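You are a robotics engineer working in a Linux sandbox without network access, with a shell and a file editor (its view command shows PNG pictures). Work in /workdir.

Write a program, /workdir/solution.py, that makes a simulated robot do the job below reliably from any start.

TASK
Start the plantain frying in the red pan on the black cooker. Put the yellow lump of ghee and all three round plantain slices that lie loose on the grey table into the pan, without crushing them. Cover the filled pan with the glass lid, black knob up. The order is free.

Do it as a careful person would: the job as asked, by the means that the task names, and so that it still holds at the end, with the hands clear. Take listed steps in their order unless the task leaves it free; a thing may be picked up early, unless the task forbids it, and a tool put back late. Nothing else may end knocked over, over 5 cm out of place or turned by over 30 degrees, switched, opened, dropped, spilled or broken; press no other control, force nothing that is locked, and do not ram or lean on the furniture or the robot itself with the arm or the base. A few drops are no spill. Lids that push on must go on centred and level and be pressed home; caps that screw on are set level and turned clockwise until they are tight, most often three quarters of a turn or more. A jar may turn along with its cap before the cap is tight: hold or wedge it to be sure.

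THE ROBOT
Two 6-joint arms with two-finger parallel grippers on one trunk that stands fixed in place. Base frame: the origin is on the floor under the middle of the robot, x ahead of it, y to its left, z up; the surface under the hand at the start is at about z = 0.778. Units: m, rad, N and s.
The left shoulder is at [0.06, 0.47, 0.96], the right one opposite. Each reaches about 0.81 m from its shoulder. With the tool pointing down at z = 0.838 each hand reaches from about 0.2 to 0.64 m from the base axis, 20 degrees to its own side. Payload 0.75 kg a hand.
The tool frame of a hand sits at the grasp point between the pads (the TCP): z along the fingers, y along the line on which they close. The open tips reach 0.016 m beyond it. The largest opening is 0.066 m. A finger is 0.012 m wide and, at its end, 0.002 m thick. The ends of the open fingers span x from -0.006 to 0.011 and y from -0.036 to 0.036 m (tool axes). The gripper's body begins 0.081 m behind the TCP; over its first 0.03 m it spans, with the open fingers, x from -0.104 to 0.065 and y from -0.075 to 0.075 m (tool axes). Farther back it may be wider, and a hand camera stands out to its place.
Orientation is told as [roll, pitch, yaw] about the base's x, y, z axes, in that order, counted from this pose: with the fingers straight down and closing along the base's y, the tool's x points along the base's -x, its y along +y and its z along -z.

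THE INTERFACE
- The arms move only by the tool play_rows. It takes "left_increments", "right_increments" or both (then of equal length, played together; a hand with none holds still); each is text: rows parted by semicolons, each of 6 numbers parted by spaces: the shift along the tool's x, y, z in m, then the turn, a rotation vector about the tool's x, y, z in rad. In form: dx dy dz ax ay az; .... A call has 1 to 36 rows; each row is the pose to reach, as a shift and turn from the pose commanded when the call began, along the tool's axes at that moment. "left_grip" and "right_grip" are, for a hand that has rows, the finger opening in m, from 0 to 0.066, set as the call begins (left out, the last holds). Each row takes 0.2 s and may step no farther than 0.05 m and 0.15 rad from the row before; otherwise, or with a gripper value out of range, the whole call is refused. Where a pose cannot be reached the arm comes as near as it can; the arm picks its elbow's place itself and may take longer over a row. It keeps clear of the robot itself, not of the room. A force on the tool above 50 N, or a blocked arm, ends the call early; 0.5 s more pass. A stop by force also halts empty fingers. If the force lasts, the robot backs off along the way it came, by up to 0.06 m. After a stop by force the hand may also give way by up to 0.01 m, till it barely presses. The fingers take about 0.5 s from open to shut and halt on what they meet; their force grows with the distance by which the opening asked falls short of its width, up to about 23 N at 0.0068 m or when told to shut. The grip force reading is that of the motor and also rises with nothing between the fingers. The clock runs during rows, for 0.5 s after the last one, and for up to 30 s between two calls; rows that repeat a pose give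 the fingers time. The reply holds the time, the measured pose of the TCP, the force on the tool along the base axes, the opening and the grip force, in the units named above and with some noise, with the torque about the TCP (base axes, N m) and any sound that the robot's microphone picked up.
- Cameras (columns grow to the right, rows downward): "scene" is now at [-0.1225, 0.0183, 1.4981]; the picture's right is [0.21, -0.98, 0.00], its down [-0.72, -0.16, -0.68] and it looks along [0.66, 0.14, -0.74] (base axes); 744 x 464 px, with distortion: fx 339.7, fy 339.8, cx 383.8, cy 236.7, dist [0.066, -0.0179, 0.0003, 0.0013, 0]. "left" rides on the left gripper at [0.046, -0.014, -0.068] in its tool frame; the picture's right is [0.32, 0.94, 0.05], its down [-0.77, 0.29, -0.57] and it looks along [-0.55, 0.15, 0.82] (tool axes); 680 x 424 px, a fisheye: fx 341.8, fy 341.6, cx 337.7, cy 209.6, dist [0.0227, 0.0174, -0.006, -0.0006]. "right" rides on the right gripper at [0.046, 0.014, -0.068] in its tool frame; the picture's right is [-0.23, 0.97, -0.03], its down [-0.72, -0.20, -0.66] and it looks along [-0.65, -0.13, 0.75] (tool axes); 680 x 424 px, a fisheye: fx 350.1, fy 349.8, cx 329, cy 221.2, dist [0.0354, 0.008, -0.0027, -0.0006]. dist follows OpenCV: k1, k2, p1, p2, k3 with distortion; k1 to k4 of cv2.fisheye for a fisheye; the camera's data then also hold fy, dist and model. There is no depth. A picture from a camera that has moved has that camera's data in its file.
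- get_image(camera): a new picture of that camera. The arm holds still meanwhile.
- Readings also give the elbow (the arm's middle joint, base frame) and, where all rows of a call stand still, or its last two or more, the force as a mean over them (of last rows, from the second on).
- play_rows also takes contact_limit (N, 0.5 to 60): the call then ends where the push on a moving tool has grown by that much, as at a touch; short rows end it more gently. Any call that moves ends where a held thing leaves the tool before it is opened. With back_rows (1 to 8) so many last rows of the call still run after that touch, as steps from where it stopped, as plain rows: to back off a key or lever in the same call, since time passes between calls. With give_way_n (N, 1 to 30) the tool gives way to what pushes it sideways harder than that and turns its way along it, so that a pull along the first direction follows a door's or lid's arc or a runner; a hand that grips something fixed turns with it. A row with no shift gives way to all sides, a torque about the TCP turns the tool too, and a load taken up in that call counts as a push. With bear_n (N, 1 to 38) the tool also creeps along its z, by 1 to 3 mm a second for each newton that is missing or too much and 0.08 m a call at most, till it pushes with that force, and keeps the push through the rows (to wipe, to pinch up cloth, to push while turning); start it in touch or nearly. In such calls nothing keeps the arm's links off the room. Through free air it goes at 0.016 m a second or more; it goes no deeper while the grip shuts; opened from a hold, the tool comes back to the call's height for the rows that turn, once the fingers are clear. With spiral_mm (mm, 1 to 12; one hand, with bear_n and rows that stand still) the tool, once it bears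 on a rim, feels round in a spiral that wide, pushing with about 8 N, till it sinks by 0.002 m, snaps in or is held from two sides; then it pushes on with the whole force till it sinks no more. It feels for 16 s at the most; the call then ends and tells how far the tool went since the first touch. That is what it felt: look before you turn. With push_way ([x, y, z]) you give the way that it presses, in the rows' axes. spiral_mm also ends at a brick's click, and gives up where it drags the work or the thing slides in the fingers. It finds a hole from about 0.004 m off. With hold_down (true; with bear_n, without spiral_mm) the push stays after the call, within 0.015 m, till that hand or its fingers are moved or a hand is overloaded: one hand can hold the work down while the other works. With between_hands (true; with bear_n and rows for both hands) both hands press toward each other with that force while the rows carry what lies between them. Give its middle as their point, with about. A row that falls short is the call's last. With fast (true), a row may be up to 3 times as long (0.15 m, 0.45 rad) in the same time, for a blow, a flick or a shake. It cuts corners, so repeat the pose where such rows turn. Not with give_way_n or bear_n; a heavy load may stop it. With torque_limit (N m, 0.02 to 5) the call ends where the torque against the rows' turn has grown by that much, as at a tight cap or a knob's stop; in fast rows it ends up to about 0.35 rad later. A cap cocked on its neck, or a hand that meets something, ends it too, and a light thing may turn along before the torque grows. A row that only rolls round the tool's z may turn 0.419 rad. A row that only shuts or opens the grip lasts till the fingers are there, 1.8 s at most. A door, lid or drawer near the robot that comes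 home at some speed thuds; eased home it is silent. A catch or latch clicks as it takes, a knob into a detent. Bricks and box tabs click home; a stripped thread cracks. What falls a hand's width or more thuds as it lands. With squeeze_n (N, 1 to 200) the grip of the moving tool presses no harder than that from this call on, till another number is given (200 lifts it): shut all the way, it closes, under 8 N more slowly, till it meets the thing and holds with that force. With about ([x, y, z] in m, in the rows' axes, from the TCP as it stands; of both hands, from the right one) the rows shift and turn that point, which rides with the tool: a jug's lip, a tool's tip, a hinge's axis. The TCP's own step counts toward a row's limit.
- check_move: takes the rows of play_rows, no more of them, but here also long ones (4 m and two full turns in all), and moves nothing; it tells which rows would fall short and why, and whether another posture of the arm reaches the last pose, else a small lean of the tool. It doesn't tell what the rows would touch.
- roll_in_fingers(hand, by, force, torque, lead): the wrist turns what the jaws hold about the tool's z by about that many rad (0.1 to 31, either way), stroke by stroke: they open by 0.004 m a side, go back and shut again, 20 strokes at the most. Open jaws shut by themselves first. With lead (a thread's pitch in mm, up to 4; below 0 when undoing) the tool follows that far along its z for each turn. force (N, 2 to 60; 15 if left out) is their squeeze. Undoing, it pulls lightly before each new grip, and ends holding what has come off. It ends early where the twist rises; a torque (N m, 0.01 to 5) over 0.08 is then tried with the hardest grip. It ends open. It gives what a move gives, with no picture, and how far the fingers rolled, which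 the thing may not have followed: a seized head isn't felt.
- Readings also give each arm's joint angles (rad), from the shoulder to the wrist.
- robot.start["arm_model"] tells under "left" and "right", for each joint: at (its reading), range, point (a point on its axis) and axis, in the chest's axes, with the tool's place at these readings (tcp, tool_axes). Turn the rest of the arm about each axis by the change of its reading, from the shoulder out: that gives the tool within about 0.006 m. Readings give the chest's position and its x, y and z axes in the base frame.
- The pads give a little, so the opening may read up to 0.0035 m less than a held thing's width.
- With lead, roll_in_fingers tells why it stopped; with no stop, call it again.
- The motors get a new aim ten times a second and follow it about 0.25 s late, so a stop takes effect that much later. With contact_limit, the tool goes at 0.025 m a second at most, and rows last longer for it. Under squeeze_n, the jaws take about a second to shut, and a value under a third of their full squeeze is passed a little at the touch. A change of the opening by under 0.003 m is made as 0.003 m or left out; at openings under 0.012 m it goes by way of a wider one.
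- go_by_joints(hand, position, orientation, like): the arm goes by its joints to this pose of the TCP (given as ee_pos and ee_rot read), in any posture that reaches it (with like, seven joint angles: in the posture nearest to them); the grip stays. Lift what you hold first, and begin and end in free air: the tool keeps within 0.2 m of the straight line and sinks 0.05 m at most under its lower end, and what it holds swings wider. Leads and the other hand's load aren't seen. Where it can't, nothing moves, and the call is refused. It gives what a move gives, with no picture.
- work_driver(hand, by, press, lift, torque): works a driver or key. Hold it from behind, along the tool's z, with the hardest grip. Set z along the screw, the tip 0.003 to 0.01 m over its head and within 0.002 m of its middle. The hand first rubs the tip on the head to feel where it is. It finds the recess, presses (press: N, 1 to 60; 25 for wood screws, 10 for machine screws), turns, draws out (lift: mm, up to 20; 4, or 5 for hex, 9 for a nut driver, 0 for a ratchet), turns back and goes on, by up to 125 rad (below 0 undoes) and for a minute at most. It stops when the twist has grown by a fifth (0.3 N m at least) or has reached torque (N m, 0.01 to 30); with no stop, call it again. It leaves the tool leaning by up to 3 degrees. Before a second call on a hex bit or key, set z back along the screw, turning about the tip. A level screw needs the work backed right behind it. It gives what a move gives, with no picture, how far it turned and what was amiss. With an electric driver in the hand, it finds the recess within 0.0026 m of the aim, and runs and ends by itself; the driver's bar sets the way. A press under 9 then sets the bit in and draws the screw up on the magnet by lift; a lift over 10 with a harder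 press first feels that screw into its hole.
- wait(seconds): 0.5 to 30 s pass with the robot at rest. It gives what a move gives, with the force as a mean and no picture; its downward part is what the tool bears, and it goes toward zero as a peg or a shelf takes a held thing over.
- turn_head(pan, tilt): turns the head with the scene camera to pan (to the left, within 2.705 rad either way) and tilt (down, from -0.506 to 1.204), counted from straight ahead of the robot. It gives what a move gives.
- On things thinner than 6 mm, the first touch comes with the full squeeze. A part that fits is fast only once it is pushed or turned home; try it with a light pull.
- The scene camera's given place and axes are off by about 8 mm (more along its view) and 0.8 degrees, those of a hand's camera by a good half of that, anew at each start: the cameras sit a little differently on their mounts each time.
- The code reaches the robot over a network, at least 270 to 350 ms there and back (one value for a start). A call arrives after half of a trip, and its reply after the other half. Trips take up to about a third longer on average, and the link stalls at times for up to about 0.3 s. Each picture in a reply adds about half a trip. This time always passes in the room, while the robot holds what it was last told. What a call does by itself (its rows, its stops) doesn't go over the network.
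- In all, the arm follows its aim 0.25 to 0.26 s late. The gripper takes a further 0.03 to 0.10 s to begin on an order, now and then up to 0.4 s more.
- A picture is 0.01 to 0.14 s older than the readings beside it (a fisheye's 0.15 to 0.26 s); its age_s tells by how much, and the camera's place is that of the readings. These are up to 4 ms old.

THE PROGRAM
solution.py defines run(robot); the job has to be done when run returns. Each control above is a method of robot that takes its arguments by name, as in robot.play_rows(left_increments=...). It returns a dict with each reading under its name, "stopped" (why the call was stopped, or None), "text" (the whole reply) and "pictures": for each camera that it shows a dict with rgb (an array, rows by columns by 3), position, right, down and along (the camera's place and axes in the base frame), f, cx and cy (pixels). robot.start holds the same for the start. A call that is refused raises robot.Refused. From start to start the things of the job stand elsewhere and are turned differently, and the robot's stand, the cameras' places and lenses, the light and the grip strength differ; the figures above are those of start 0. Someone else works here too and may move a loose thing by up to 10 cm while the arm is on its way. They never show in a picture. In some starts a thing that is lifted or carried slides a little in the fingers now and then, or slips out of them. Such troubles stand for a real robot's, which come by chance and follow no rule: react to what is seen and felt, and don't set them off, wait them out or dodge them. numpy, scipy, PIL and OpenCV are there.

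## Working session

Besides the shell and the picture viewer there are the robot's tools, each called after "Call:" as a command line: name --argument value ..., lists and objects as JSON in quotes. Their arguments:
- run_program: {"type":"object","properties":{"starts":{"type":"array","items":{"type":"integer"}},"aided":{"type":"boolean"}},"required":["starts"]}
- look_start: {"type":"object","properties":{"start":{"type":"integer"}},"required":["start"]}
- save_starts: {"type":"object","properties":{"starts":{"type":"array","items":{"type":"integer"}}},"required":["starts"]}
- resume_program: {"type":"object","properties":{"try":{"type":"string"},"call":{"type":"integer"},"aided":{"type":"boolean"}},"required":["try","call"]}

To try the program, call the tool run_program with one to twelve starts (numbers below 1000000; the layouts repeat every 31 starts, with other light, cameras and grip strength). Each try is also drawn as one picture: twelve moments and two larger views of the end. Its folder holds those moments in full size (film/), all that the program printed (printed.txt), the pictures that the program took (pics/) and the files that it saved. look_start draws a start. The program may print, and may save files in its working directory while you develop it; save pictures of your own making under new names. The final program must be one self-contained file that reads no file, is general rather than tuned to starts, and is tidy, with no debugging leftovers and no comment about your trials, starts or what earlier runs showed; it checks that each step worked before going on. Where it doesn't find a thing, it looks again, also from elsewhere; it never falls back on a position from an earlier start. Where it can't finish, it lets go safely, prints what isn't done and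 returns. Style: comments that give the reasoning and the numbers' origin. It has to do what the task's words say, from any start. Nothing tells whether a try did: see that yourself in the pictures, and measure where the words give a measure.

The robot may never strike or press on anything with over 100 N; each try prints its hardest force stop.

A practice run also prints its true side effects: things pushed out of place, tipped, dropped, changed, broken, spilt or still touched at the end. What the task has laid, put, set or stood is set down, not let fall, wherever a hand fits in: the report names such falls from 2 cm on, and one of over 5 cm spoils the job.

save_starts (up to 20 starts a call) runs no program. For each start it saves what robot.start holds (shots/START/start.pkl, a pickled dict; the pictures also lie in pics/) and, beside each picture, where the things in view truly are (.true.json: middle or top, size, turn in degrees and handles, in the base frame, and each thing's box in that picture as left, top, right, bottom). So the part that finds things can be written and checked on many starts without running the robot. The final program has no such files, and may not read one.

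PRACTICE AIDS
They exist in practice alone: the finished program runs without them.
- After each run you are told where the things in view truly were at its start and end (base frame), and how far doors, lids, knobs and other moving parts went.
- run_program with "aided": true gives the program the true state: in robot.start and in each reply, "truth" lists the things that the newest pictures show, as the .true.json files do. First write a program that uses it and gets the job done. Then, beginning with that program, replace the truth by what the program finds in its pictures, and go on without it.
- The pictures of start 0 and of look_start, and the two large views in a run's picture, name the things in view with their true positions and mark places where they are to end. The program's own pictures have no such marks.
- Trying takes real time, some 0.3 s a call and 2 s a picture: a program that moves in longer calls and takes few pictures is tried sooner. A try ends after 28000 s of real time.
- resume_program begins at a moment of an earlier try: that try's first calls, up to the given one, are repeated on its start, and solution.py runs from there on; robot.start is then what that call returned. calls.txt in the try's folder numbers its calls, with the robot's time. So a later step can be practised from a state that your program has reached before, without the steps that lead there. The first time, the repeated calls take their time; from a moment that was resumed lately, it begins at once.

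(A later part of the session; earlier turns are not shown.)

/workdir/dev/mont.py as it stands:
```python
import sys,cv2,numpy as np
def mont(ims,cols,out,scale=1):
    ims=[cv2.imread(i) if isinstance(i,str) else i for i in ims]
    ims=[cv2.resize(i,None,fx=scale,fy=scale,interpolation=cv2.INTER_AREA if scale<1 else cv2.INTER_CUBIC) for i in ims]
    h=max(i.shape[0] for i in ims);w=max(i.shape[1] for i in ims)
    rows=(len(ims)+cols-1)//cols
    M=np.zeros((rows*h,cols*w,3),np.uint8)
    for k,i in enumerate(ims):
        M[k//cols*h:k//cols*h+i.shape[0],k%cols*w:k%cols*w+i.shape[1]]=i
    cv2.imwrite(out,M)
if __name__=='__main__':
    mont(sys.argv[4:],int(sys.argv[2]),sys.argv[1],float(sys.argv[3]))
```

```bash
cd /workdir && cat src/50_job.py
```

```text
# ---------------------------------------------------------------- the job

class Job:
    OVER = 0.04         # the last approach comes straight down from this height

    def __init__(self, robot):
        self.robot, self.reading = robot, robot.start
        self.left, self.right = Arm(self, "left"), Arm(self, "right")
        self.map = Kitchen({"left": self.left, "right": self.right})
        for hand in ("left", "right"):
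            self.view_of(hand, robot.start)
        self.ghee_yellow = 0.55             # deeper yellow is ghee; set anew once all are seen
        self.held = None                    # the food in the right hand
        self.patience = 20
        self.laid = self.lost = 0           # pieces seen to arrive in the pan, and slipped away

    # Looking.

    def view_of(self, camera, reply):
        view = View(camera, reply["pictures"][camera], self.reading)
        self.map.place(view)
        if camera != "scene":
            self.map.note_fingertips(view)
            view.mask_fingers()
        return view

    def look(self, camera):
        return self.view_of(camera, self.robot.get_image(camera=camera))

    def look_at(self, arm, target, distance, swing=0.0, lean=0.0):
        """Picture a target just clear of the fingertips, with the hand at a safe height."""
        sight = unit(np.array([-0.36, 0.0, 1.0]))
        for more in np.arange(0.0, 1.2, 0.03):
            axes = attitude(arm.azimuth(target) + swing, lean + more)
            for farther in np.arange(0.0, 0.3, 0.01):
                tip = target - axes @ (arm.lens + (distance + farther) * sight - TIP)
                if tip[2] > self.high(arm) - 0.03:
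                    break
            if arm.reaches(tip - axes @ TIP, axes, 0.015):
                self.travel(arm, tip, axes)
                return self.look(arm.hand)
        raise Trouble(f"the {arm.hand} hand can't be pointed at {np.round(target, 2)}")

    def look_closely(self, arm, target, axes):
        """Picture a thing from just short of the pose in which it is to be taken, where the arm
        errs alike. Beyond a lean of 0.65 rad, things would hide one another."""
        lean, distance = combinations(np.arange(0.0, 1.0, 0.025), np.arange(0.16, 0.3, 0.01))
        poses = attitude(np.arctan2(-axes[0, 1], axes[1, 1]), lean)
        tips = target + poses @ (TIP - arm.lens) - distance[:, None] * (poses @ arm.sight)
        costs = 8 * abs(lean - min(np.arcsin(-axes[2, 0]), 0.65)) + 30 * distance
        best = self.easiest(arm, tips, poses, costs, OPEN, self.map.table)
        print('  close look lean %.2f distance %.2f'%(lean[best],distance[best])) #dbg
        self.travel(arm, tips[best], poses[best])
        return self.look(arm.hand)

    # Moving about.

    def high(self, arm):
        """The height for travel: 4 cm over the pan's handles, even for a hand that trails its
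        command by 4 cm. The left hand allows for the lid, be it in the hand or on the pan."""
        handles = self.map.table + COOKER_HEIGHT + PAN_DEPTH * Kitchen.PAN_PROFILE[-1, 1]
        return handles + 0.08 + (arm is self.left) * (KNOB_HEIGHT - 0.02)

    def rise(self, arm, pace=1.0):
        """Straight up to that height; the first part by the shoulder, at any reach."""
        if arm.tip[2] < self.high(arm) - 0.07:
            arm.swing_up(0.09, min(pace, 0.5))
        tip, axes = arm.pose()
        if tip[2] < self.high(arm) - 0.045:
            arm.move(flat(tip) + self.high(arm) * UP, axes, pace)

    def travel(self, arm, tip, axes, pace=1.0):
        """Up, across over everything, and down."""
        self.rise(arm, pace)
        if tip[2] < self.high(arm):
            arm.move(flat(tip) + self.high(arm) * UP, axes, pace)
        arm.move(tip, axes, pace)

    def park(self, arm):
        """High in front of its own shoulder, where the hand hides nothing from the head."""
        self.rise(arm)
        arm.move(arm.shoulder * [1, 0.94, 1] + [0.25, 0, 0.24], attitude(0.0, 0.1))
        arm.resync()

    def easiest(self, arm, tips, axes, costs, opening, floor, but=None, needed=0.0):
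        """Index of the pose that best trades its cost against room round the hand."""
        positions = tips - axes @ TIP
        usable = np.flatnonzero(arm.reaches(positions - arm.wrist_error(), axes, 0.002))
        if not len(usable):
            raise Trouble(f"{np.round(tips[0], 2)} is out of the {arm.hand} arm's reach")
        costs = costs + 1.2 * np.maximum(1.05 - arm.bend(positions, axes), 0)
        balls = arm.body(opening)
        fingers = balls[:, 2] > -0.05
        best, least = None, np.inf
        for batch in np.array_split(usable[costs[usable].argsort()], len(usable) // 400 + 1):
            if costs[batch[0]] > least:
                break
            points = positions[batch, None] + balls[:, :3] @ axes[batch].transpose(0, 2, 1)
            # 2 cm is ample. The fingers' place and the hand's height are known better than the
            # rest, so their room counts more; and the fingers may go right down.
            beside = (self.map.clearance(points, but) - balls[:, 3]) * (1 + 0.5 * fingers)
            above = 2 * (points[..., 2] - floor - balls[:, 3]) + fingers
            rooms = np.minimum(beside, above).min(axis=1)
            shares = np.clip(rooms / 0.02, 1e-6, 1)
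            totals = np.where(rooms > needed, costs[batch] + 3 * (1 - shares) ** 2 / shares ** 0.5,
                              np.inf)
            if totals.min() < least:
                best, least = batch[totals.argmin()], totals.min()
                room=beside[totals.argmin()].min(),above[totals.argmin()].min() #dbg
        if best is None:
            raise Trouble(f"the {arm.hand} hand has no room at {np.round(tips[0], 2)}")
        print('  easiest cost %.2f room %.4f %.4f'%(least,*room)) #dbg
        return best

    # The survey.

    def survey_cooker(self):
        for arm in (self.left, self.right):
            self.park(arm)
            self.look(arm.hand)
        for pan, tilt in ((0.0, 0.8), (-0.25, 0.7), (0.25, 0.9)):
            self.reading = self.robot.turn_head(pan=pan, tilt=tilt)
            view = self.look("scene")
            if self.map.note_pan(view, 0.03) and self.map.find_cooker(view):
                break
        else:
            view = self.look_at(self.right, np.array([0.47, 0.0, self.map.table]), 0.4)
            if not (self.map.note_pan(view, 0.05) and self.map.find_cooker(view)):
                raise Trouble("the pan and the cooker were not found")
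        self.map.note_cooker(view, 0.01)
        self.map.solve()

    def look_into_pan(self):
        world = self.map
        self.right.grip(OPEN, 200)
        view = self.look_at(self.right, world.where(world.pan) - 0.02 * UP, 0.27)
        world.note_pan(view, 0.05)
        world.solve()
        world.place(view)
        world.note_cooker(view, 0.015)
        world.solve()
        world.note_filling(view)

    def missing(self):
        """How many pieces are not in the pan; one that slipped away may have fallen into it."""
        return PIECES - int(np.clip(len(self.map.filling), self.laid, self.laid + self.lost))

    def survey_food(self):
        """Map the food that is not in the pan; a piece counts once the hand has seen it twice."""
        world, arm = self.map, self.right
        self.park(arm)
        world.food = []
        view = self.look("scene")
        world.note_pan(view, 0.006)
        world.note_food(view, 0.0)
        world.solve()
        self.look_into_pan()
        wanted = self.missing()
        # What the head doesn't see lies behind the cooker or the pan, so the hand looks there.
        corner = flat(world.where(world.cooker)) + world.table * UP
        places = [corner + [x, y, 0] for x, y in ((0.07, 0.02), (0.07, 0.16), (-0.1, -0.03))]
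        tried, found = [], []
        while len(found) < wanted and places:
            target = places.pop(0)
            for swing, lean in ((0.0, 0.0), (0.8, 0.3)):
                view = self.look_at(arm, target, 0.3, swing, lean)
                world.note_food(view, 0.04)
                world.solve()
                world.place(view)
                world.note_cooker(view, 0.01)
                world.solve()
            near = [food for food in world.food
                    if apart(world.where(food.landmark), arm.shoulder) < 0.9]
            found = [food for food in near if len(food.yellows) > 1]
            for food in [food for food in near if food not in found + tried][:len(tried) < 4]:
                tried.append(food)
                places.insert(0, world.where(food.landmark))
        world.food = sorted(found, key=lambda food: apart(world.where(food.landmark), corner))[:wanted]
        self.lost = min(self.lost, PIECES - self.laid - len(world.food))
        if len(world.food) == PIECES:
            self.ghee_yellow = np.mean(sorted(np.median(food.yellows) for food in world.food)[-2:])
        report(self,'survey') #dbg

    # The food.

    def is_ghee(self, food):
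        return np.median(food.yellows) > self.ghee_yellow

    def plan_reach(self, food, height, shorts, asides, cost):
        """Tool axes, and the fingertips' offset from the point under the food. Where reach or
        room is scarce, the tips may stay short of the food's middle or beside it."""
        arm, centre = self.right, self.map.where(food.landmark)
        floor = self.map.level(food.support)
        swings = np.arange(-0.9, 1.3, 0.045)
        widths = np.ptp(attitude(arm.azimuth(centre) + swings, 0)[..., 1] @ food.shape.outline.T, 1)
        i, lean, short, aside = combinations(range(len(swings)), np.arange(0.0, 1.0, 0.025),
                                             shorts, asides)
        axes = attitude(arm.azimuth(centre) + swings[i], lean)
        across = axes[:, :, 1]
        # The tips' lower corners are to rest on the surface. Leaning fingers cross the food's
        # middle height behind their tips, so these go that much ahead.
        offsets = ((0.008 * np.sin(lean) - 0.002 - short)[:, None] * np.cross(across, UP)
                   + aside[:, None] * across + (height + TIP_HALF_WIDTH * np.sin(lean))[:, None] * UP)
        costs = lean + 0.7 * abs(swings[i]) + cost(short, aside, widths[i])
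        best = self.easiest(arm, flat(centre) + floor * UP + offsets, axes, costs, OPEN, floor,
                            but=food, needed=0.009)
        print('  plan swing %.2f lean %.2f short %.3f aside %.3f width %.3f'%(swings[i[best]],lean[best],short[best],aside[best],widths[i[best]])) #dbg
        return axes[best], offsets[best]

    def plan_grasp(self, food):
        def cost(short, aside, width):
            spare = (OPEN - width) / 2 - abs(aside)
            return ((short / 0.006) ** 2 + abs(aside) / 0.015 + 2 * np.maximum(1 - spare / 0.01, 0) ** 2
                    + self.is_ghee(food) * (width - width.min()) / 0.007)   # across its narrow way

        # The tips' leading corners pass the food's middle as long as they are under 7 mm short.
        return self.plan_reach(food, 0.0, np.arange(5) * 0.002, np.arange(-2, 3) * 0.0035, cost)

    def plan_drag(self, food):
        """One open finger is to come down on the food; near its edge, a slice would slip away."""
        return self.plan_reach(food, FOOD_MIDDLE, np.arange(11) * 0.002, [-OPEN / 2, OPEN / 2],
                               lambda short, aside, width: (8 * short / food.shape.long) ** 2)

    def sees_in_hand(self, food):
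        """Whether the hand's camera sees yellow all over the food's place between the fingers."""
        view = self.look("right")
        position, axes = view.true_tool
        spots = position + (food.seat + level_grid(np.zeros(3), 0.009, 0.003)) @ axes.T
        seen = view.sees(spots)
        share = (view.sample(yellowness(view), spots)[seen] > 0.085).sum() / max(seen.sum(), 1)
        print('  holds: share %.2f opening %.4f'%(share,self.right.opening)) #dbg
        return share > 0.5

    def aim(self, food, offset):
        return flat(self.map.spot(food)) + self.map.level(food.support) * UP + offset

    def hover(self, food, axes, offset):
        """See that a piece is still there and go over it; gives its width between the fingers."""
        world, arm = self.map, self.right
        view = self.look_closely(arm, world.spot(food), axes)
        blob = world.note_food(view, 0.02, discover=False).get(food)
        if blob is None:
            raise Trouble("a piece of food is no longer where it was")
        world.solve()
        report(self,'hover') #dbg
        # Measured square to the line of sight, the piece's thickness doesn't add to its width.
        sight, rays = world.spot(food) - view.origin, blob.outline - view.origin
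        width = np.ptp(rays @ axes[:, 1] / (rays @ sight)) * (sight @ sight)
        print('  width %.4f ghee %s'%(width,self.is_ghee(food))) #dbg
        arm.move(self.aim(food, offset) + self.OVER * UP, axes, 0.5)
        return width

    def feel_for_table(self, food, offset):
        """The ghee is a low dome that only tips right at the table can hold. So they feel for
        the table, which also corrects the map; if that moves the aim, they come down anew."""
        world, arm = self.map, self.right
        for again in range(3):
            if again:
                arm.swing_up(0.055)
            aim = self.aim(food, offset)
            if not arm.descend(aim, 0.015) or (arm.tip - aim)[2] > 0.014:
                raise Trouble("the fingertips don't find the table")
            print('  touch at',arm.tip-aim,'b %.1f'%arm.bearing) #dbg
            world.note(Touch("right", self.reading), "touch", None, None)
            world.solve()
            if apart(arm.tip, self.aim(food, offset)) < 0.004:
                break
        # Tips that press on the table don't slide. This is half of the shoulder's friction,
        # which takes the load off them but doesn't lift them yet.
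        arm.swing_up(0.02)
        print('  eased',arm.tip-self.aim(food, offset),'b %.1f'%arm.bearing) #dbg

    def pick(self, food, axes, offset):
        world, arm = self.map, self.right
        width = self.hover(food, axes, offset)
        if food.support == "cooker":            # nothing may press on the cooker's keys
            arm.descend(self.aim(food, offset) + 0.003 * UP)
        else:
            self.feel_for_table(food, offset)
        tip, food.grasp = arm.pose()
        food.seat = TIP + (world.spot(food) - tip) @ food.grasp * [1, 0, 1]
        if not self.sees_in_hand(food):
            raise Trouble("a piece of food is not between the fingers")
        self.held = food
        world.food.remove(food)
        # The ghee yields even to the lightest force, and a slice does so in time. So the opening
        # stops the fingers too: 3.5 mm for the pads' give, and 2 mm a side to nip the food.
        # Tips that still drag on the table get more force, yet less than the 7 N that dent food.
        for squeeze in (1.8, 3.2, 4.5, 4.5):
            arm.grip(width - 0.0075, squeeze)
            print('  gripped',arm.tip-self.aim(food, offset),'opening',arm.opening,'b %.1f'%arm.bearing) #dbg
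            if arm.opening < width - 0.001:
                break
            arm.swing_up(0.003, 0.1)
        self.look('right') #dbg

    def drag(self, food, axes, offset):
        """Lay a fingertip on a piece that can't be taken where it lies, and draw it out from
        behind the cooker or nearer."""
        world, arm = self.map, self.right
        self.hover(food, axes, offset)
        arm.descend(self.aim(food, offset), 0.002)
        world.food = []
        tip, axes = arm.pose()
        print('  drawn from',arm.tip-self.aim(food, offset),'b %.1f'%arm.bearing);self.look('right') #dbg
        if world.beside_cooker(world.spot(food)) < 0.1:
            arm.nudge(0.045 * heading(arm.azimuth(tip) - np.pi / 2), 0.15)
        else:
            arm.move(tip - 0.04 * heading(arm.azimuth(tip) + 0.5) + 0.015 * UP, axes, 0.15)
        print('  drawn',arm.tip-tip,'b %.1f'%arm.bearing);self.look('right') #dbg

    def lift(self):
        """Raise the food slowly by a finger's breadth, and see that it has come along."""
        arm, floor = self.right, self.map.level(self.held.support)
        for _ in range(3):
            if arm.tip[2] < floor + 0.018:
                arm.swing_up(0.03, 0.2)
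        if not self.sees_in_hand(self.held):
            self.held = None
            arm.grip(OPEN, 200)
            raise Trouble("the fingers missed a piece of food")

    def plan_laying(self):
        """A free spot in the pan where the hand can keep the piece nearly level."""
        world, arm = self.map, self.right
        middle = flat(world.where(world.pan)) + world.level("pan") * UP
        spots = np.concatenate([circle(middle, [0.022, 0.044])[::10].reshape(-1, 3), [middle]])
        index, swing, lean = combinations(range(len(spots)), np.arange(-0.6, 0.7, 0.2),
                                          np.arange(0.0, 0.92, 0.05))
        axes, spots = attitude(arm.azimuth(middle) + swing, lean), spots[index]
        tilt = np.arccos(np.minimum((axes @ self.held.grasp[2])[:, 2], 1))
        # Its lower edge stays 4 mm over the floor, so that it is never pressed on it.
        tips = spots + (FOOD_MIDDLE + 0.004 + FOOD_RADIUS * np.sin(tilt))[:, None] * UP
        tips += axes @ (TIP - self.held.seat)
        tips[:, 2] = np.maximum(tips[:, 2], middle[2] + 0.006)
        # Spots on the near side are used first: later the hand would have to pass over them.
        costs = (2 * tilt + 0.5 * abs(swing) + 6 * (spots - middle) @ heading(arm.azimuth(middle))
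                 - 20 * np.linalg.norm(spots - middle, axis=1))
        for offset in world.filling:
            gaps = np.linalg.norm((spots - middle - offset)[:, :2], axis=1)
            costs += 30 * np.maximum(1 - gaps / (2 * FOOD_RADIUS + 0.016), 0) ** 2
        best = self.easiest(arm, tips, axes, costs, arm.opening + 0.016, middle[2])
        print('  lay at',spots[best]-middle,'swing %.2f lean %.2f tilt %.2f'%(swing[best],lean[best],tilt[best])) #dbg
        return tips[best], axes[best]

    def lay(self):
        world, arm, food = self.map, self.right, self.held
        if arm.tip[2] < world.level(food.support) + 0.04:
            self.lift()
        self.rise(arm, 0.6)
        pan = None
        while pan != world.pan:                 # once more if the pan was moved meanwhile
            pan = world.pan
            tip, axes = self.plan_laying()
            arm.move(flat(tip) + (self.high(arm) - 0.02) * UP, axes, 0.6)
            world.note_pan(self.look("scene"), 0.006)
            world.solve()
        arrived = self.sees_in_hand(food)
        # Even fingers that look empty open low over the pan, since ghee can cling to one.
        arm.move(tip + self.OVER * UP, axes, 0.6)
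        if arrived:
            arm.descend(tip)
        print('  release at',arm.tip-tip,'b %.1f'%arm.bearing) #dbg
        arm.grip(arm.opening + 0.016, 200)
        self.rise(arm)
        self.held, before = None, len(world.filling)
        self.look_into_pan()
        if not arrived or len(world.filling) <= before:
            self.lost += 1
            raise Trouble("a piece of food has slipped away")
        self.laid += 1

    def fetch_next(self):
        world = self.map

        def order(food):
            # The hand's camera passes low over the places of nearer pieces, so those go first.
            # The ghee goes last: as it melts, foam and steam hide what is in the pan.
            return self.is_ghee(food), apart(world.where(food.landmark), self.right.shoulder)

        obstacle = Trouble("no more food is seen")
        for food in sorted(world.food, key=order):
            for plan, act in ((self.plan_grasp, self.pick), (self.plan_drag, self.drag)):
                try:
                    axes, offset = plan(food)
                except Trouble as trouble:
                    obstacle = trouble
                else:
                    return act(food, axes, offset)
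        self.patience -= 3                      # more looks are unlikely to change this
        raise obstacle

    def fill_pan(self):
        while self.missing() and self.patience > (-3 if self.held else 0):
            try:
                if self.held:
                    self.lay()
                    continue
                if not self.map.food:
                    self.patience -= 1
                    self.survey_food()
                if self.missing():
                    self.fetch_next()
            except Trouble as trouble:
                print(f"Looking again: {trouble}.")
                self.patience -= 1
                if not self.held:
                    self.map.food = []

    # The lid.

    def survey_lid(self):
        """Map the lid's knob; gives the way from it to the cord, if that lies on the lid."""
        world, arm = self.map, self.left
        scene = self.look("scene")
        world.note_pan(scene, 0.006)
        view = self.look_at(arm, world.where(world.pan), 0.27)      # ties this arm to the pan
        world.note_pan(view, 0.05)
        world.solve()
        middle = np.array([0.45, 0.3, world.table + KNOB_HEIGHT])   # of the table's left half
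        hints = [knob for knob, _ in find_knobs(scene, middle, 0.42)
                 if apart(knob, arm.shoulder) < 0.75]
        world.knob = None
        for hint in sorted(hints, key=lambda knob: -knob[1]) + [middle, middle + [0, 0.2, 0]]:
            if world.note_knob(self.look_at(arm, hint, 0.25), hint, 0.0):
                world.note_knob(scene, world.where(world.knob), 0.05)
                return world.cord_side(scene)
        raise Trouble("the lid was not found")

    def plan_lid(self):
        """Tool axes at the knob and over the pan; both have one lean, to keep the lid level."""
        world, arm = self.map, self.left
        knob, seat = world.where(world.knob), world.where(world.pan) + KNOB_HEIGHT * UP
        leans = np.arange(0.0, 0.75, 0.03)
        over = attitude(arm.azimuth(seat), leans)
        best = self.easiest(arm, seat + over @ TIP, over, leans, KNOB_WIDTH, world.table)
        swings = np.arange(-1.6, 1.7, 0.1)
        axes = attitude(arm.azimuth(knob) + swings, leans[best])
        # The wrist keeps to the table's side of the knob, away from the wall on the left.
        outside = np.maximum((knob + axes @ arm.wrist)[:, 1] - max(knob[1], arm.shoulder[1]), 0)
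        costs = abs(swings) + 30 * outside + 9 * ~arm.reaches(knob, attitude(
            arm.azimuth(knob) + swings, leans[best] + 0.15))
        i = self.easiest(arm, knob + axes @ TIP, axes, costs, OPEN, world.table)
        print('  lid lean %.2f swing %.2f'%(leans[best],swings[i])) #dbg
        return axes[i], over[best]

    def take_lid(self):
        """Grip the knob; gives the tool's axes over the pan and the knob's place in them."""
        world, arm = self.map, self.left
        axes, over = self.plan_lid()
        knob = world.knob
        view = self.look_closely(arm, world.where(knob), axes)
        if not world.note_knob(view, world.where(knob), 0.02) or world.knob != knob:
            raise Trouble("the lid is no longer where it was")
        report(self,'lid hover') #dbg
        # The glass is 22 mm under the cap's middle; tips that touch it would drag the lid.
        goal = world.where(knob) + axes @ [0.001, 0.0, 0.014]
        arm.move(goal + self.OVER * UP, axes, 0.5)
        if arm.descend(goal) and (arm.tip - goal)[2] > 0.012:
            raise Trouble("something stops the hand above the knob")
        arm.grip(0.0, 200)
        tip, grasp = arm.pose()
        print('  gripped knob',arm.tip-goal,arm.opening,'b %.1f'%arm.bearing);self.look('left') #dbg
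        if not self.holds_lid():
            raise Trouble("the fingers missed the knob")
        return over, (world.where(knob) - tip) @ grasp * [1, 0, 1]

    def holds_lid(self):
        return 0.7 < self.left.opening / KNOB_WIDTH < 1.3

    def bring_lid(self, over, seat):
        """Carry the lid over the pan and lower it till it touches the rim."""
        world, arm = self.map, self.left
        self.rise(arm, 0.6)
        world.note_pan(self.look("scene"), 0.006)
        world.solve()
        goal = world.where(world.pan) + KNOB_HEIGHT * UP - over @ seat
        self.travel(arm, goal + 0.05 * UP, over, 0.7)
        # Along the line of sight, an error of height looks like an offset, so that counts half.
        view = self.look("scene")
        offset = world.lid_offset(view, LID_RISE + (arm.tip - goal)[2])
        sight = unit(flat(goal - view.origin))
        goal = flat(arm.tip) + goal[2] * UP - offset + 0.5 * (offset @ sight) * sight
        if not arm.descend(goal, 0.025) or (arm.tip - goal)[2] > 0.022:
            raise Trouble("the lid doesn't meet the pan's rim")
        print('  lid touch',arm.tip-goal,'b %.1f'%arm.bearing) #dbg

    def seat_lid(self):
        """The lid's skirt drops into the pan only within 2 mm of its middle; elsewhere it rides
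        on the rim, 3 mm higher. Shift it till it is seen where a seated lid is, and let go."""
        world, arm = self.map, self.left
        for _ in range(4):
            view = self.look("scene")
            if np.linalg.norm(world.lid_offset(view, LID_RISE)) < 0.002:
                break
            offset = world.lid_offset(view, LID_RISE + 0.003)
            if np.linalg.norm(offset) < 0.0055:
                arm.nudge(-1.2 * offset - 0.001 * UP)
                continue
            # Farther off, its other edge hangs inside the pan and would drag that along.
            goal = arm.tip - offset
            arm.nudge(0.002 * unit(offset))
            arm.swing_up(0.08)
            print('  lifted',arm.tip-goal) #dbg
            arm.descend(goal, 0.02)
        arm.grip(OPEN, 200)

    def cover(self):
        world, arm = self.map, self.left
        for _ in range(5):
            try:
                if not self.holds_lid():
                    arm.grip(OPEN, 200)
                    self.park(arm)
                    cord = self.survey_lid()
                    hold = self.take_lid()
                    if cord.any():      # lifted where it lies, the lid would take the cord along
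                        tip, axes = arm.pose()
                        arm.move(tip - 0.04 * cord + 0.035 * UP, axes, 0.3)
                        print('  sidestep',arm.tip-tip);self.look('left');self.look('scene') #dbg
                self.bring_lid(*hold)
                for again in range(3):
                    if again:
                        arm.grip(0.0, 200)
                    self.seat_lid()
                    if np.linalg.norm(world.lid_offset(self.look("scene"), LID_RISE)) < 0.004:
                        break
                self.park(arm)
                if np.linalg.norm(world.lid_offset(self.look("scene"), LID_RISE)) < 0.008:
                    return True
            except Trouble as trouble:
                print(f"Looking again: {trouble}.")
                if self.holds_lid(): return #dbg
        return False

    def do(self):
        self.survey_cooker()
        self.fill_pan()
        self.park(self.right)
        self.cover()
        print('Missing',self.missing()) #dbg


def run(robot):
    Job(robot).do()
```

```bash
cd /workdir && cat dev/wrap.py dev/foodonly.py dev/lidonly.py dev/build.sh dev/ed.py dev/gr.sh dev/ld.sh dev/pics.py; ls runs | tail -30
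```

```text
# ---- development wrapper
import builtins,pickle,traceback
np.set_printoptions(precision=4,suppress=True,linewidth=220)
_F=open('trace.txt','w');_LOG=[];_T={};_N=[0]
def trace(*a): builtins.print('      .',*a,file=_F,flush=True)
def print(*a):
    builtins.print(*a,file=_F,flush=True)
    if isinstance(a[0],str) and a[0][:1].isupper(): builtins.print(*a)
class _Robot:
    def __init__(s,r): s.r=r;s.start=r.start;s.Refused=r.Refused;_LOG.append(('start',{},r.start));s.tr(r.start)
    def tr(s,r):
        for t in r.get('truth') or []:
            k=t['name']
            if k=='plantain slice':
                near=[q for q in _T if q.startswith(k) and apart(_T[q]['centre'],t['centre'])<.02];k=near[0] if near else k+str(len(_T))
            _T[k]=t
    def __getattr__(s,n):
        def f(**k):
            r=getattr(s.r,n)(**k);_LOG.append((n,k,r));s.tr(r)
            if n=='get_image':_N[0]+=1;builtins.print('  [pic %d call %d %s]'%(_N[0],len(_LOG)-1,k['camera']),file=_F,flush=True)
            return r
        return f
def report(job,tag):
    K=job.map;o=[]
    if 'induction cooker' in _T:
        ck=_T['induction cooker'];z0=ck['foot_top_z'][0];yaw=np.radians(ck['yaw']);cor=np.array(ck['centre'])+.155*heading(yaw)+.1915*heading(yaw-np.pi/2)+[0,0,.03]
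        r=lambda v:np.round(1000*np.array(v),1)
        o+=['table',r(K.table-z0),'corner',r(K.where(K.cooker)-cor),'pan',r(K.where(K.pan)-[*_T['red kadai pan']['centre'][:2],z0+.125])]
        F=np.array([t['centre'] for k,t in _T.items() if k.startswith('plantain s') or k=='ghee lump'])
        for f in K.food:
            p=K.where(f.landmark);o+=[r(p-F[np.linalg.norm(F-p,axis=1).argmin()])]
        if K.knob is not None and 'glass pan lid' in _T: o+=['knob',r(K.where(K.knob)-_T['glass pan lid']['handles'][0])]
    print('  report',tag,*o)
def lidtruth():
    if 'glass pan lid' in _T:
        l,p=_T['glass pan lid'],_T['red kadai pan'];print('  lidtruth',np.array(l['centre'])-p['centre'],'tilt',l['tilt'],'foot',round(l['foot_top_z'][0]-p['foot_top_z'][0],4))
_run=run
def run(robot):
    try: _run(_Robot(robot))
    except Exception: print('Crash',traceback.format_exc())
    finally: pickle.dump(_LOG,open('log.pkl','wb'))
def _run(robot):
    job=Job(robot);job.patience=12
    x=_T['red kadai pan']['centre'][0]
    if x<0.415:
        F=200 if x<0.37 else 6;g=job.right.grip
        def grip(o,s):
            g(o,s)
            if s<5: g(0.0,F);job.reading=robot.wait(seconds=2);print('Squeezed',F,job.right.opening,job.reading['right_grasp_force']);job.look('right')
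        job.right.grip=grip;job.patience=5
    job.survey_cooker();job.fill_pan();job.park(job.right);print('Missing',job.missing())

def _run(robot):
    job=Job(robot);job.survey_cooker();job.look_into_pan();job.park(job.right);print('Covered',job.cover())
#!/bin/bash
cd /workdir
if [ "$1" = dev ]; then cat src/*.py dev/wrap.py $2 > solution.py; else cat src/*.py | grep -v '#dbg$' > solution.py; fi
python -m py_compile solution.py && wc -l solution.py
def sub(f,a,b):
    s=open(f).read(); assert s.count(a)==1,(f,s.count(a),a); open(f,'w').write(s.replace(a,b))
def between(f,a,b,new):
    s=open(f).read(); assert s.count(a)==1,(f,s.count(a),a); i=s.index(a); j=s.index(b,i) if b else len(s); open(f,'w').write(s[:i]+new+s[j:])
H,V,M,A,K,J=('/workdir/src/'+n+'.py' for n in '10_head 20_view 30_map 40_arm 45_kitchen 50_job'.split())
#!/bin/bash
# one line per grasp
for d in "$@"; do echo "== $d"; grep -v '^      \.' $d/trace.txt | grep 'plan swing\|  width\|touch\|drawn\|eased\|gripped\|holds\|Looking\|lid ring\|lidtruth\|filling\|MOVED' | python -c "
import sys,re
o=''
for l in sys.stdin:
    l=re.sub(r'-?0\.\d{3,4}(?=[ \]\n])|-?0\.(?= |\])',lambda m:'%.0f'%(1000*float(m.group())),l) if 'filling' not in l and 'lid ring' not in l else l
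    l=' '.join(l.split()).replace('[ ','[').replace(' ]',']')
    if l.startswith('filling'): l='N%d'%(l.count('[')-1)
    for a,b in (('plan swing','\nsw'),(' roll 0.00',''),(' short 0 aside 0',''),('ghee False',''),('ghee True','GHEE'),('touch at','T'),('holds: share','h'),(' opening',' o'),('gripped knob','\nknob'),('gripped','G'),('eased','E'),('width','w'),('lid ring','R'),('lidtruth','=')): l=l.replace(a,b)
    o+=' '+l
print(o)"; done
#!/bin/bash
for d in "$@"; do echo -n "${d##*start}: "; grep -v '^      \.' $d/trace.txt | sed -n '/knobs/,$p' | grep 'knobs left\|cord\|sidestep\|lifted\|lid touch\|gripped\|Looking\|lid ring\|lidtruth\|MOVED\|lid lean' | python -c "
import sys,re
o='';last=''
for l in sys.stdin:
    if 'cord' not in l and 'lean' not in l: l=re.sub(r'-?0\.\d{2,4}\b|-?0\.(?=[ ,\]])',lambda m:'%.0f'%(1000*float(m.group())) if 'knobs' not in l else '%.1f'%(1000*float(m.group())),l)
    l=' '.join(l.split()).replace('[ ','[').replace(' ]',']')
    for a,b in (('lid ring','R'),('lidtruth','='),('gripped knob','G'),('lid touch','T'),('np.float64',''),('array',''),('knobs left','K'),(' 0]',']'),(' -0]',']'),(' tilt ','t'),('(',''),(')','')): l=l.replace(a,b)
    l=re.sub(r' foot.*','',l)
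    if l[0]=='=':
        if l==last: continue
        last=l
    o+=' '+l[:90]
print(o)"; done
import sys,pickle,re
sys.path.insert(0,'/workdir/dev')
from mont import mont
# usage: pics.py cols scale crop(0/1) run:pic,pic,a-b ...
cols,scale,crop=int(sys.argv[1]),float(sys.argv[2]),int(sys.argv[3]);ims=[]
import cv2
for a in sys.argv[4:]:
    d,l=a.split(':');P=[r['pictures'] for n,k,r in pickle.load(open('/workdir/runs/'+d.replace('_','_start')+'/log.pkl','rb')) if n=='get_image']
    for t in l.split(','):
        t=list(map(int,t.split('-')))
        for i in range(t[0],t[-1]+1):
            c,p=list(P[i-1].items())[0];im=p['rgb'][...,::-1].copy()
            if crop: im=(im[110:370,220:560] if c=='scene' else im[0:260,170:510]).copy()
            cv2.putText(im,'%s:%d'%(d,i),(3,14),0,.5,(0,255,0),1);ims.append(im)
mont(ims,cols,'/workdir/dev/m1.png',scale)
015_start3
015_start4
015_start6
015_start8
016_start13
016_start14
016_start21
016_start28
016_start3
016_start4
017_start10
017_start11
017_start12
017_start17
017_start34
017_start45
017_start47
017_start54
017_start59
017_start9
018_start14
018_start16
018_start45
018_start47
019_start10
019_start12
019_start14
019_start16
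019_start45
019_start47
```

```bash
cd /workdir && cp -r src dev/src_019 && grep -v '^      \.' runs/019_start45/trace.txt | sed -n '1,400p' | grep -n 'pic\|close look\|Looking\|plan swing\|drawn' | tail -60
```

```text
90:  [pic 25 call 99 scene]
93:  [pic 26 call 102 right]
96:  [pic 27 call 105 right]
99:  [pic 28 call 109 right]
103:  plan swing 0.32 lean 0.90 short 0.000 aside 0.000 width 0.037
105:  close look lean 0.65 distance 0.16
106:  [pic 29 call 113 right]
112:  [pic 30 call 121 right]
115:  [pic 31 call 123 right]
116:  [pic 32 call 126 right]
120:  [pic 33 call 130 scene]
122:  [pic 34 call 131 right]
125:  [pic 35 call 141 right]
129:  plan swing 0.50 lean 0.98 short 0.010 aside -0.033 width 0.045
131:  close look lean 0.65 distance 0.16
132:  [pic 36 call 144 right]
136:  drawn from [-0.0002 -0.0009 -0.0005] b 5.5
137:  [pic 37 call 152 right]
138:  drawn [ 0.0147 -0.0351 -0.0019] b 3.8
139:  [pic 38 call 154 right]
140:  [pic 39 call 159 scene]
142:  [pic 40 call 162 right]
145:  [pic 41 call 165 right]
147:  [pic 42 call 169 right]
151:  plan swing 0.50 lean 0.90 short 0.002 aside 0.000 width 0.046
153:  close look lean 0.65 distance 0.16
154:  [pic 43 call 173 right]
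155:Looking again: a piece of food is no longer where it was.
156:  [pic 44 call 178 scene]
158:  [pic 45 call 181 right]
161:  [pic 46 call 184 right]
163:  [pic 47 call 188 right]
167:  plan swing 0.50 lean 0.90 short 0.002 aside 0.000 width 0.047
169:  close look lean 0.65 distance 0.16
170:  [pic 48 call 192 right]
171:Looking again: a piece of food is no longer where it was.
172:  [pic 49 call 197 scene]
174:  [pic 50 call 200 right]
177:  [pic 51 call 203 right]
179:  [pic 52 call 207 right]
184:  plan swing 0.50 lean 0.90 short 0.002 aside 0.000 width 0.046
186:  close look lean 0.65 distance 0.16
187:  [pic 53 call 210 right]
188:Looking again: a piece of food is no longer where it was.
189:  [pic 54 call 215 scene]
191:  [pic 55 call 218 right]
194:  [pic 56 call 221 right]
196:  [pic 57 call 225 right]
200:  plan swing 0.50 lean 0.90 short 0.002 aside 0.000 width 0.047
202:  close look lean 0.65 distance 0.16
203:  [pic 58 call 229 right]
204:Looking again: a piece of food is no longer where it was.
205:  [pic 59 call 234 scene]
207:  [pic 60 call 237 right]
210:  [pic 61 call 240 right]
212:  [pic 62 call 244 right]
216:  plan swing 0.50 lean 0.90 short 0.002 aside 0.000 width 0.046
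218:  close look lean 0.65 distance 0.16
219:  [pic 63 call 248 right]
220:Looking again: a piece of food is no longer where it was.
```

View /workdir/start0/pics/000_scene.png

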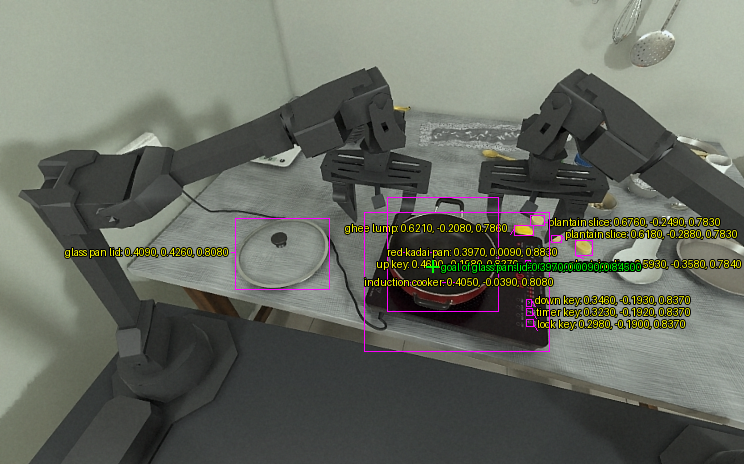

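```bash
cd /workdir && python dev/pics.py 3 0.75 0 019_45:36-38,42,43,48 && grep -v '^      \.' runs/019_start14/trace.txt | grep 'pic\|close look\|Looking\|plan swing\|drawn\|holds\|gripped\|filling' | sed -n '55,130p'
```

```text
  [pic 31 call 125 right]
Looking again: the right arm halted: stopped in row 1 (right hand): the held thing left the tool; the commanded pose is now the measured one.
  [pic 32 call 129 right]
  holds: share 0.94 opening 0.0299
  [pic 33 call 133 scene]
  [pic 34 call 134 right]
  holds: share 0.80 opening 0.0299
  [pic 35 call 144 right]
  filling [[0.039, 0.025], [-0.022, 0.035], [0.016, -0.039]]
  plan swing 0.50 lean 0.95 short 0.008 aside -0.033 width 0.045
  close look lean 0.65 distance 0.16
  [pic 36 call 147 right]
  drawn from [-0.0005  0.0005  0.0055] b 5.3
  [pic 37 call 154 right]
  drawn [ 0.0153 -0.0372 -0.0023] b 4.4
  [pic 38 call 156 right]
  [pic 39 call 161 scene]
  [pic 40 call 164 right]
  filling [[-0.021, 0.033], [0.04, 0.026], [0.015, -0.039]]
  [pic 41 call 167 right]
  [pic 42 call 170 right]
  plan swing 0.54 lean 0.90 short 0.006 aside -0.004 width 0.041
  close look lean 0.65 distance 0.16
  [pic 43 call 174 right]
  [pic 44 call 199 right]
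  holds: share 1.00 opening 0.0658
  gripped [ 0.0034 -0.0007  0.0031] opening 0.0382 b 0.7
  [pic 45 call 201 right]
  [pic 46 call 204 right]
  holds: share 0.33 opening 0.0380
Looking again: the fingers missed a piece of food.
  [pic 47 call 210 scene]
  [pic 48 call 213 right]
  filling [[0.072, -0.034], [0.038, 0.024], [-0.021, 0.035], [0.016, -0.039], [0.091, 0.0], [0.063, -0.07]]
  [pic 49 call 216 right]
  [pic 50 call 220 right]
  [pic 51 call 224 right]
  [pic 52 call 228 right]
  [pic 53 call 232 right]
  [pic 54 call 235 right]
Looking again: no more food is seen.
  [pic 55 call 238 scene]
  [pic 56 call 241 right]
  filling [[0.04, 0.026], [-0.021, 0.033], [0.016, -0.039], [0.079, -0.049]]
  [pic 57 call 244 right]
  [pic 58 call 248 right]
  [pic 59 call 252 right]
  [pic 60 call 256 right]
  [pic 61 call 260 right]
  [pic 62 call 263 right]
Looking again: no more food is seen.
```

View /workdir/dev/m1.png

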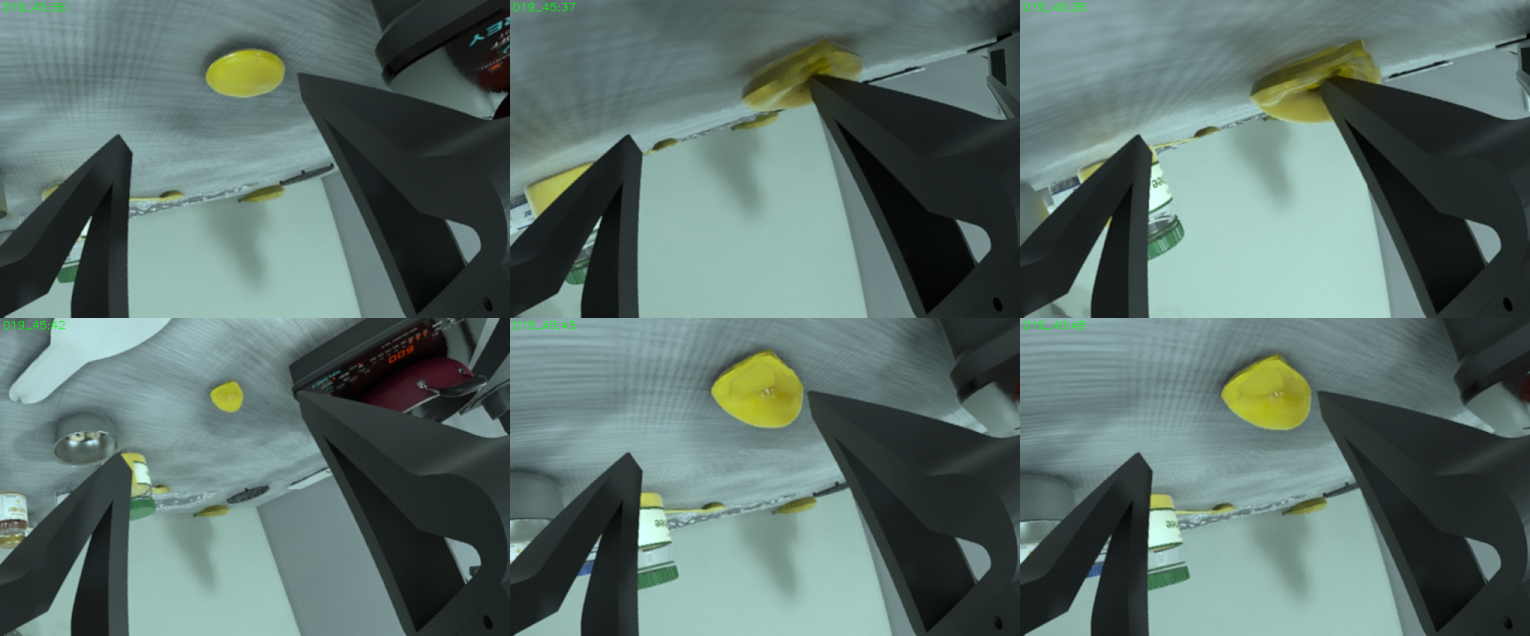

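```bash
cd /workdir && python dev/pics.py 3 0.72 0 019_14:36,37,38,43,44,45,46,48,56
```

```text
(no output)
```

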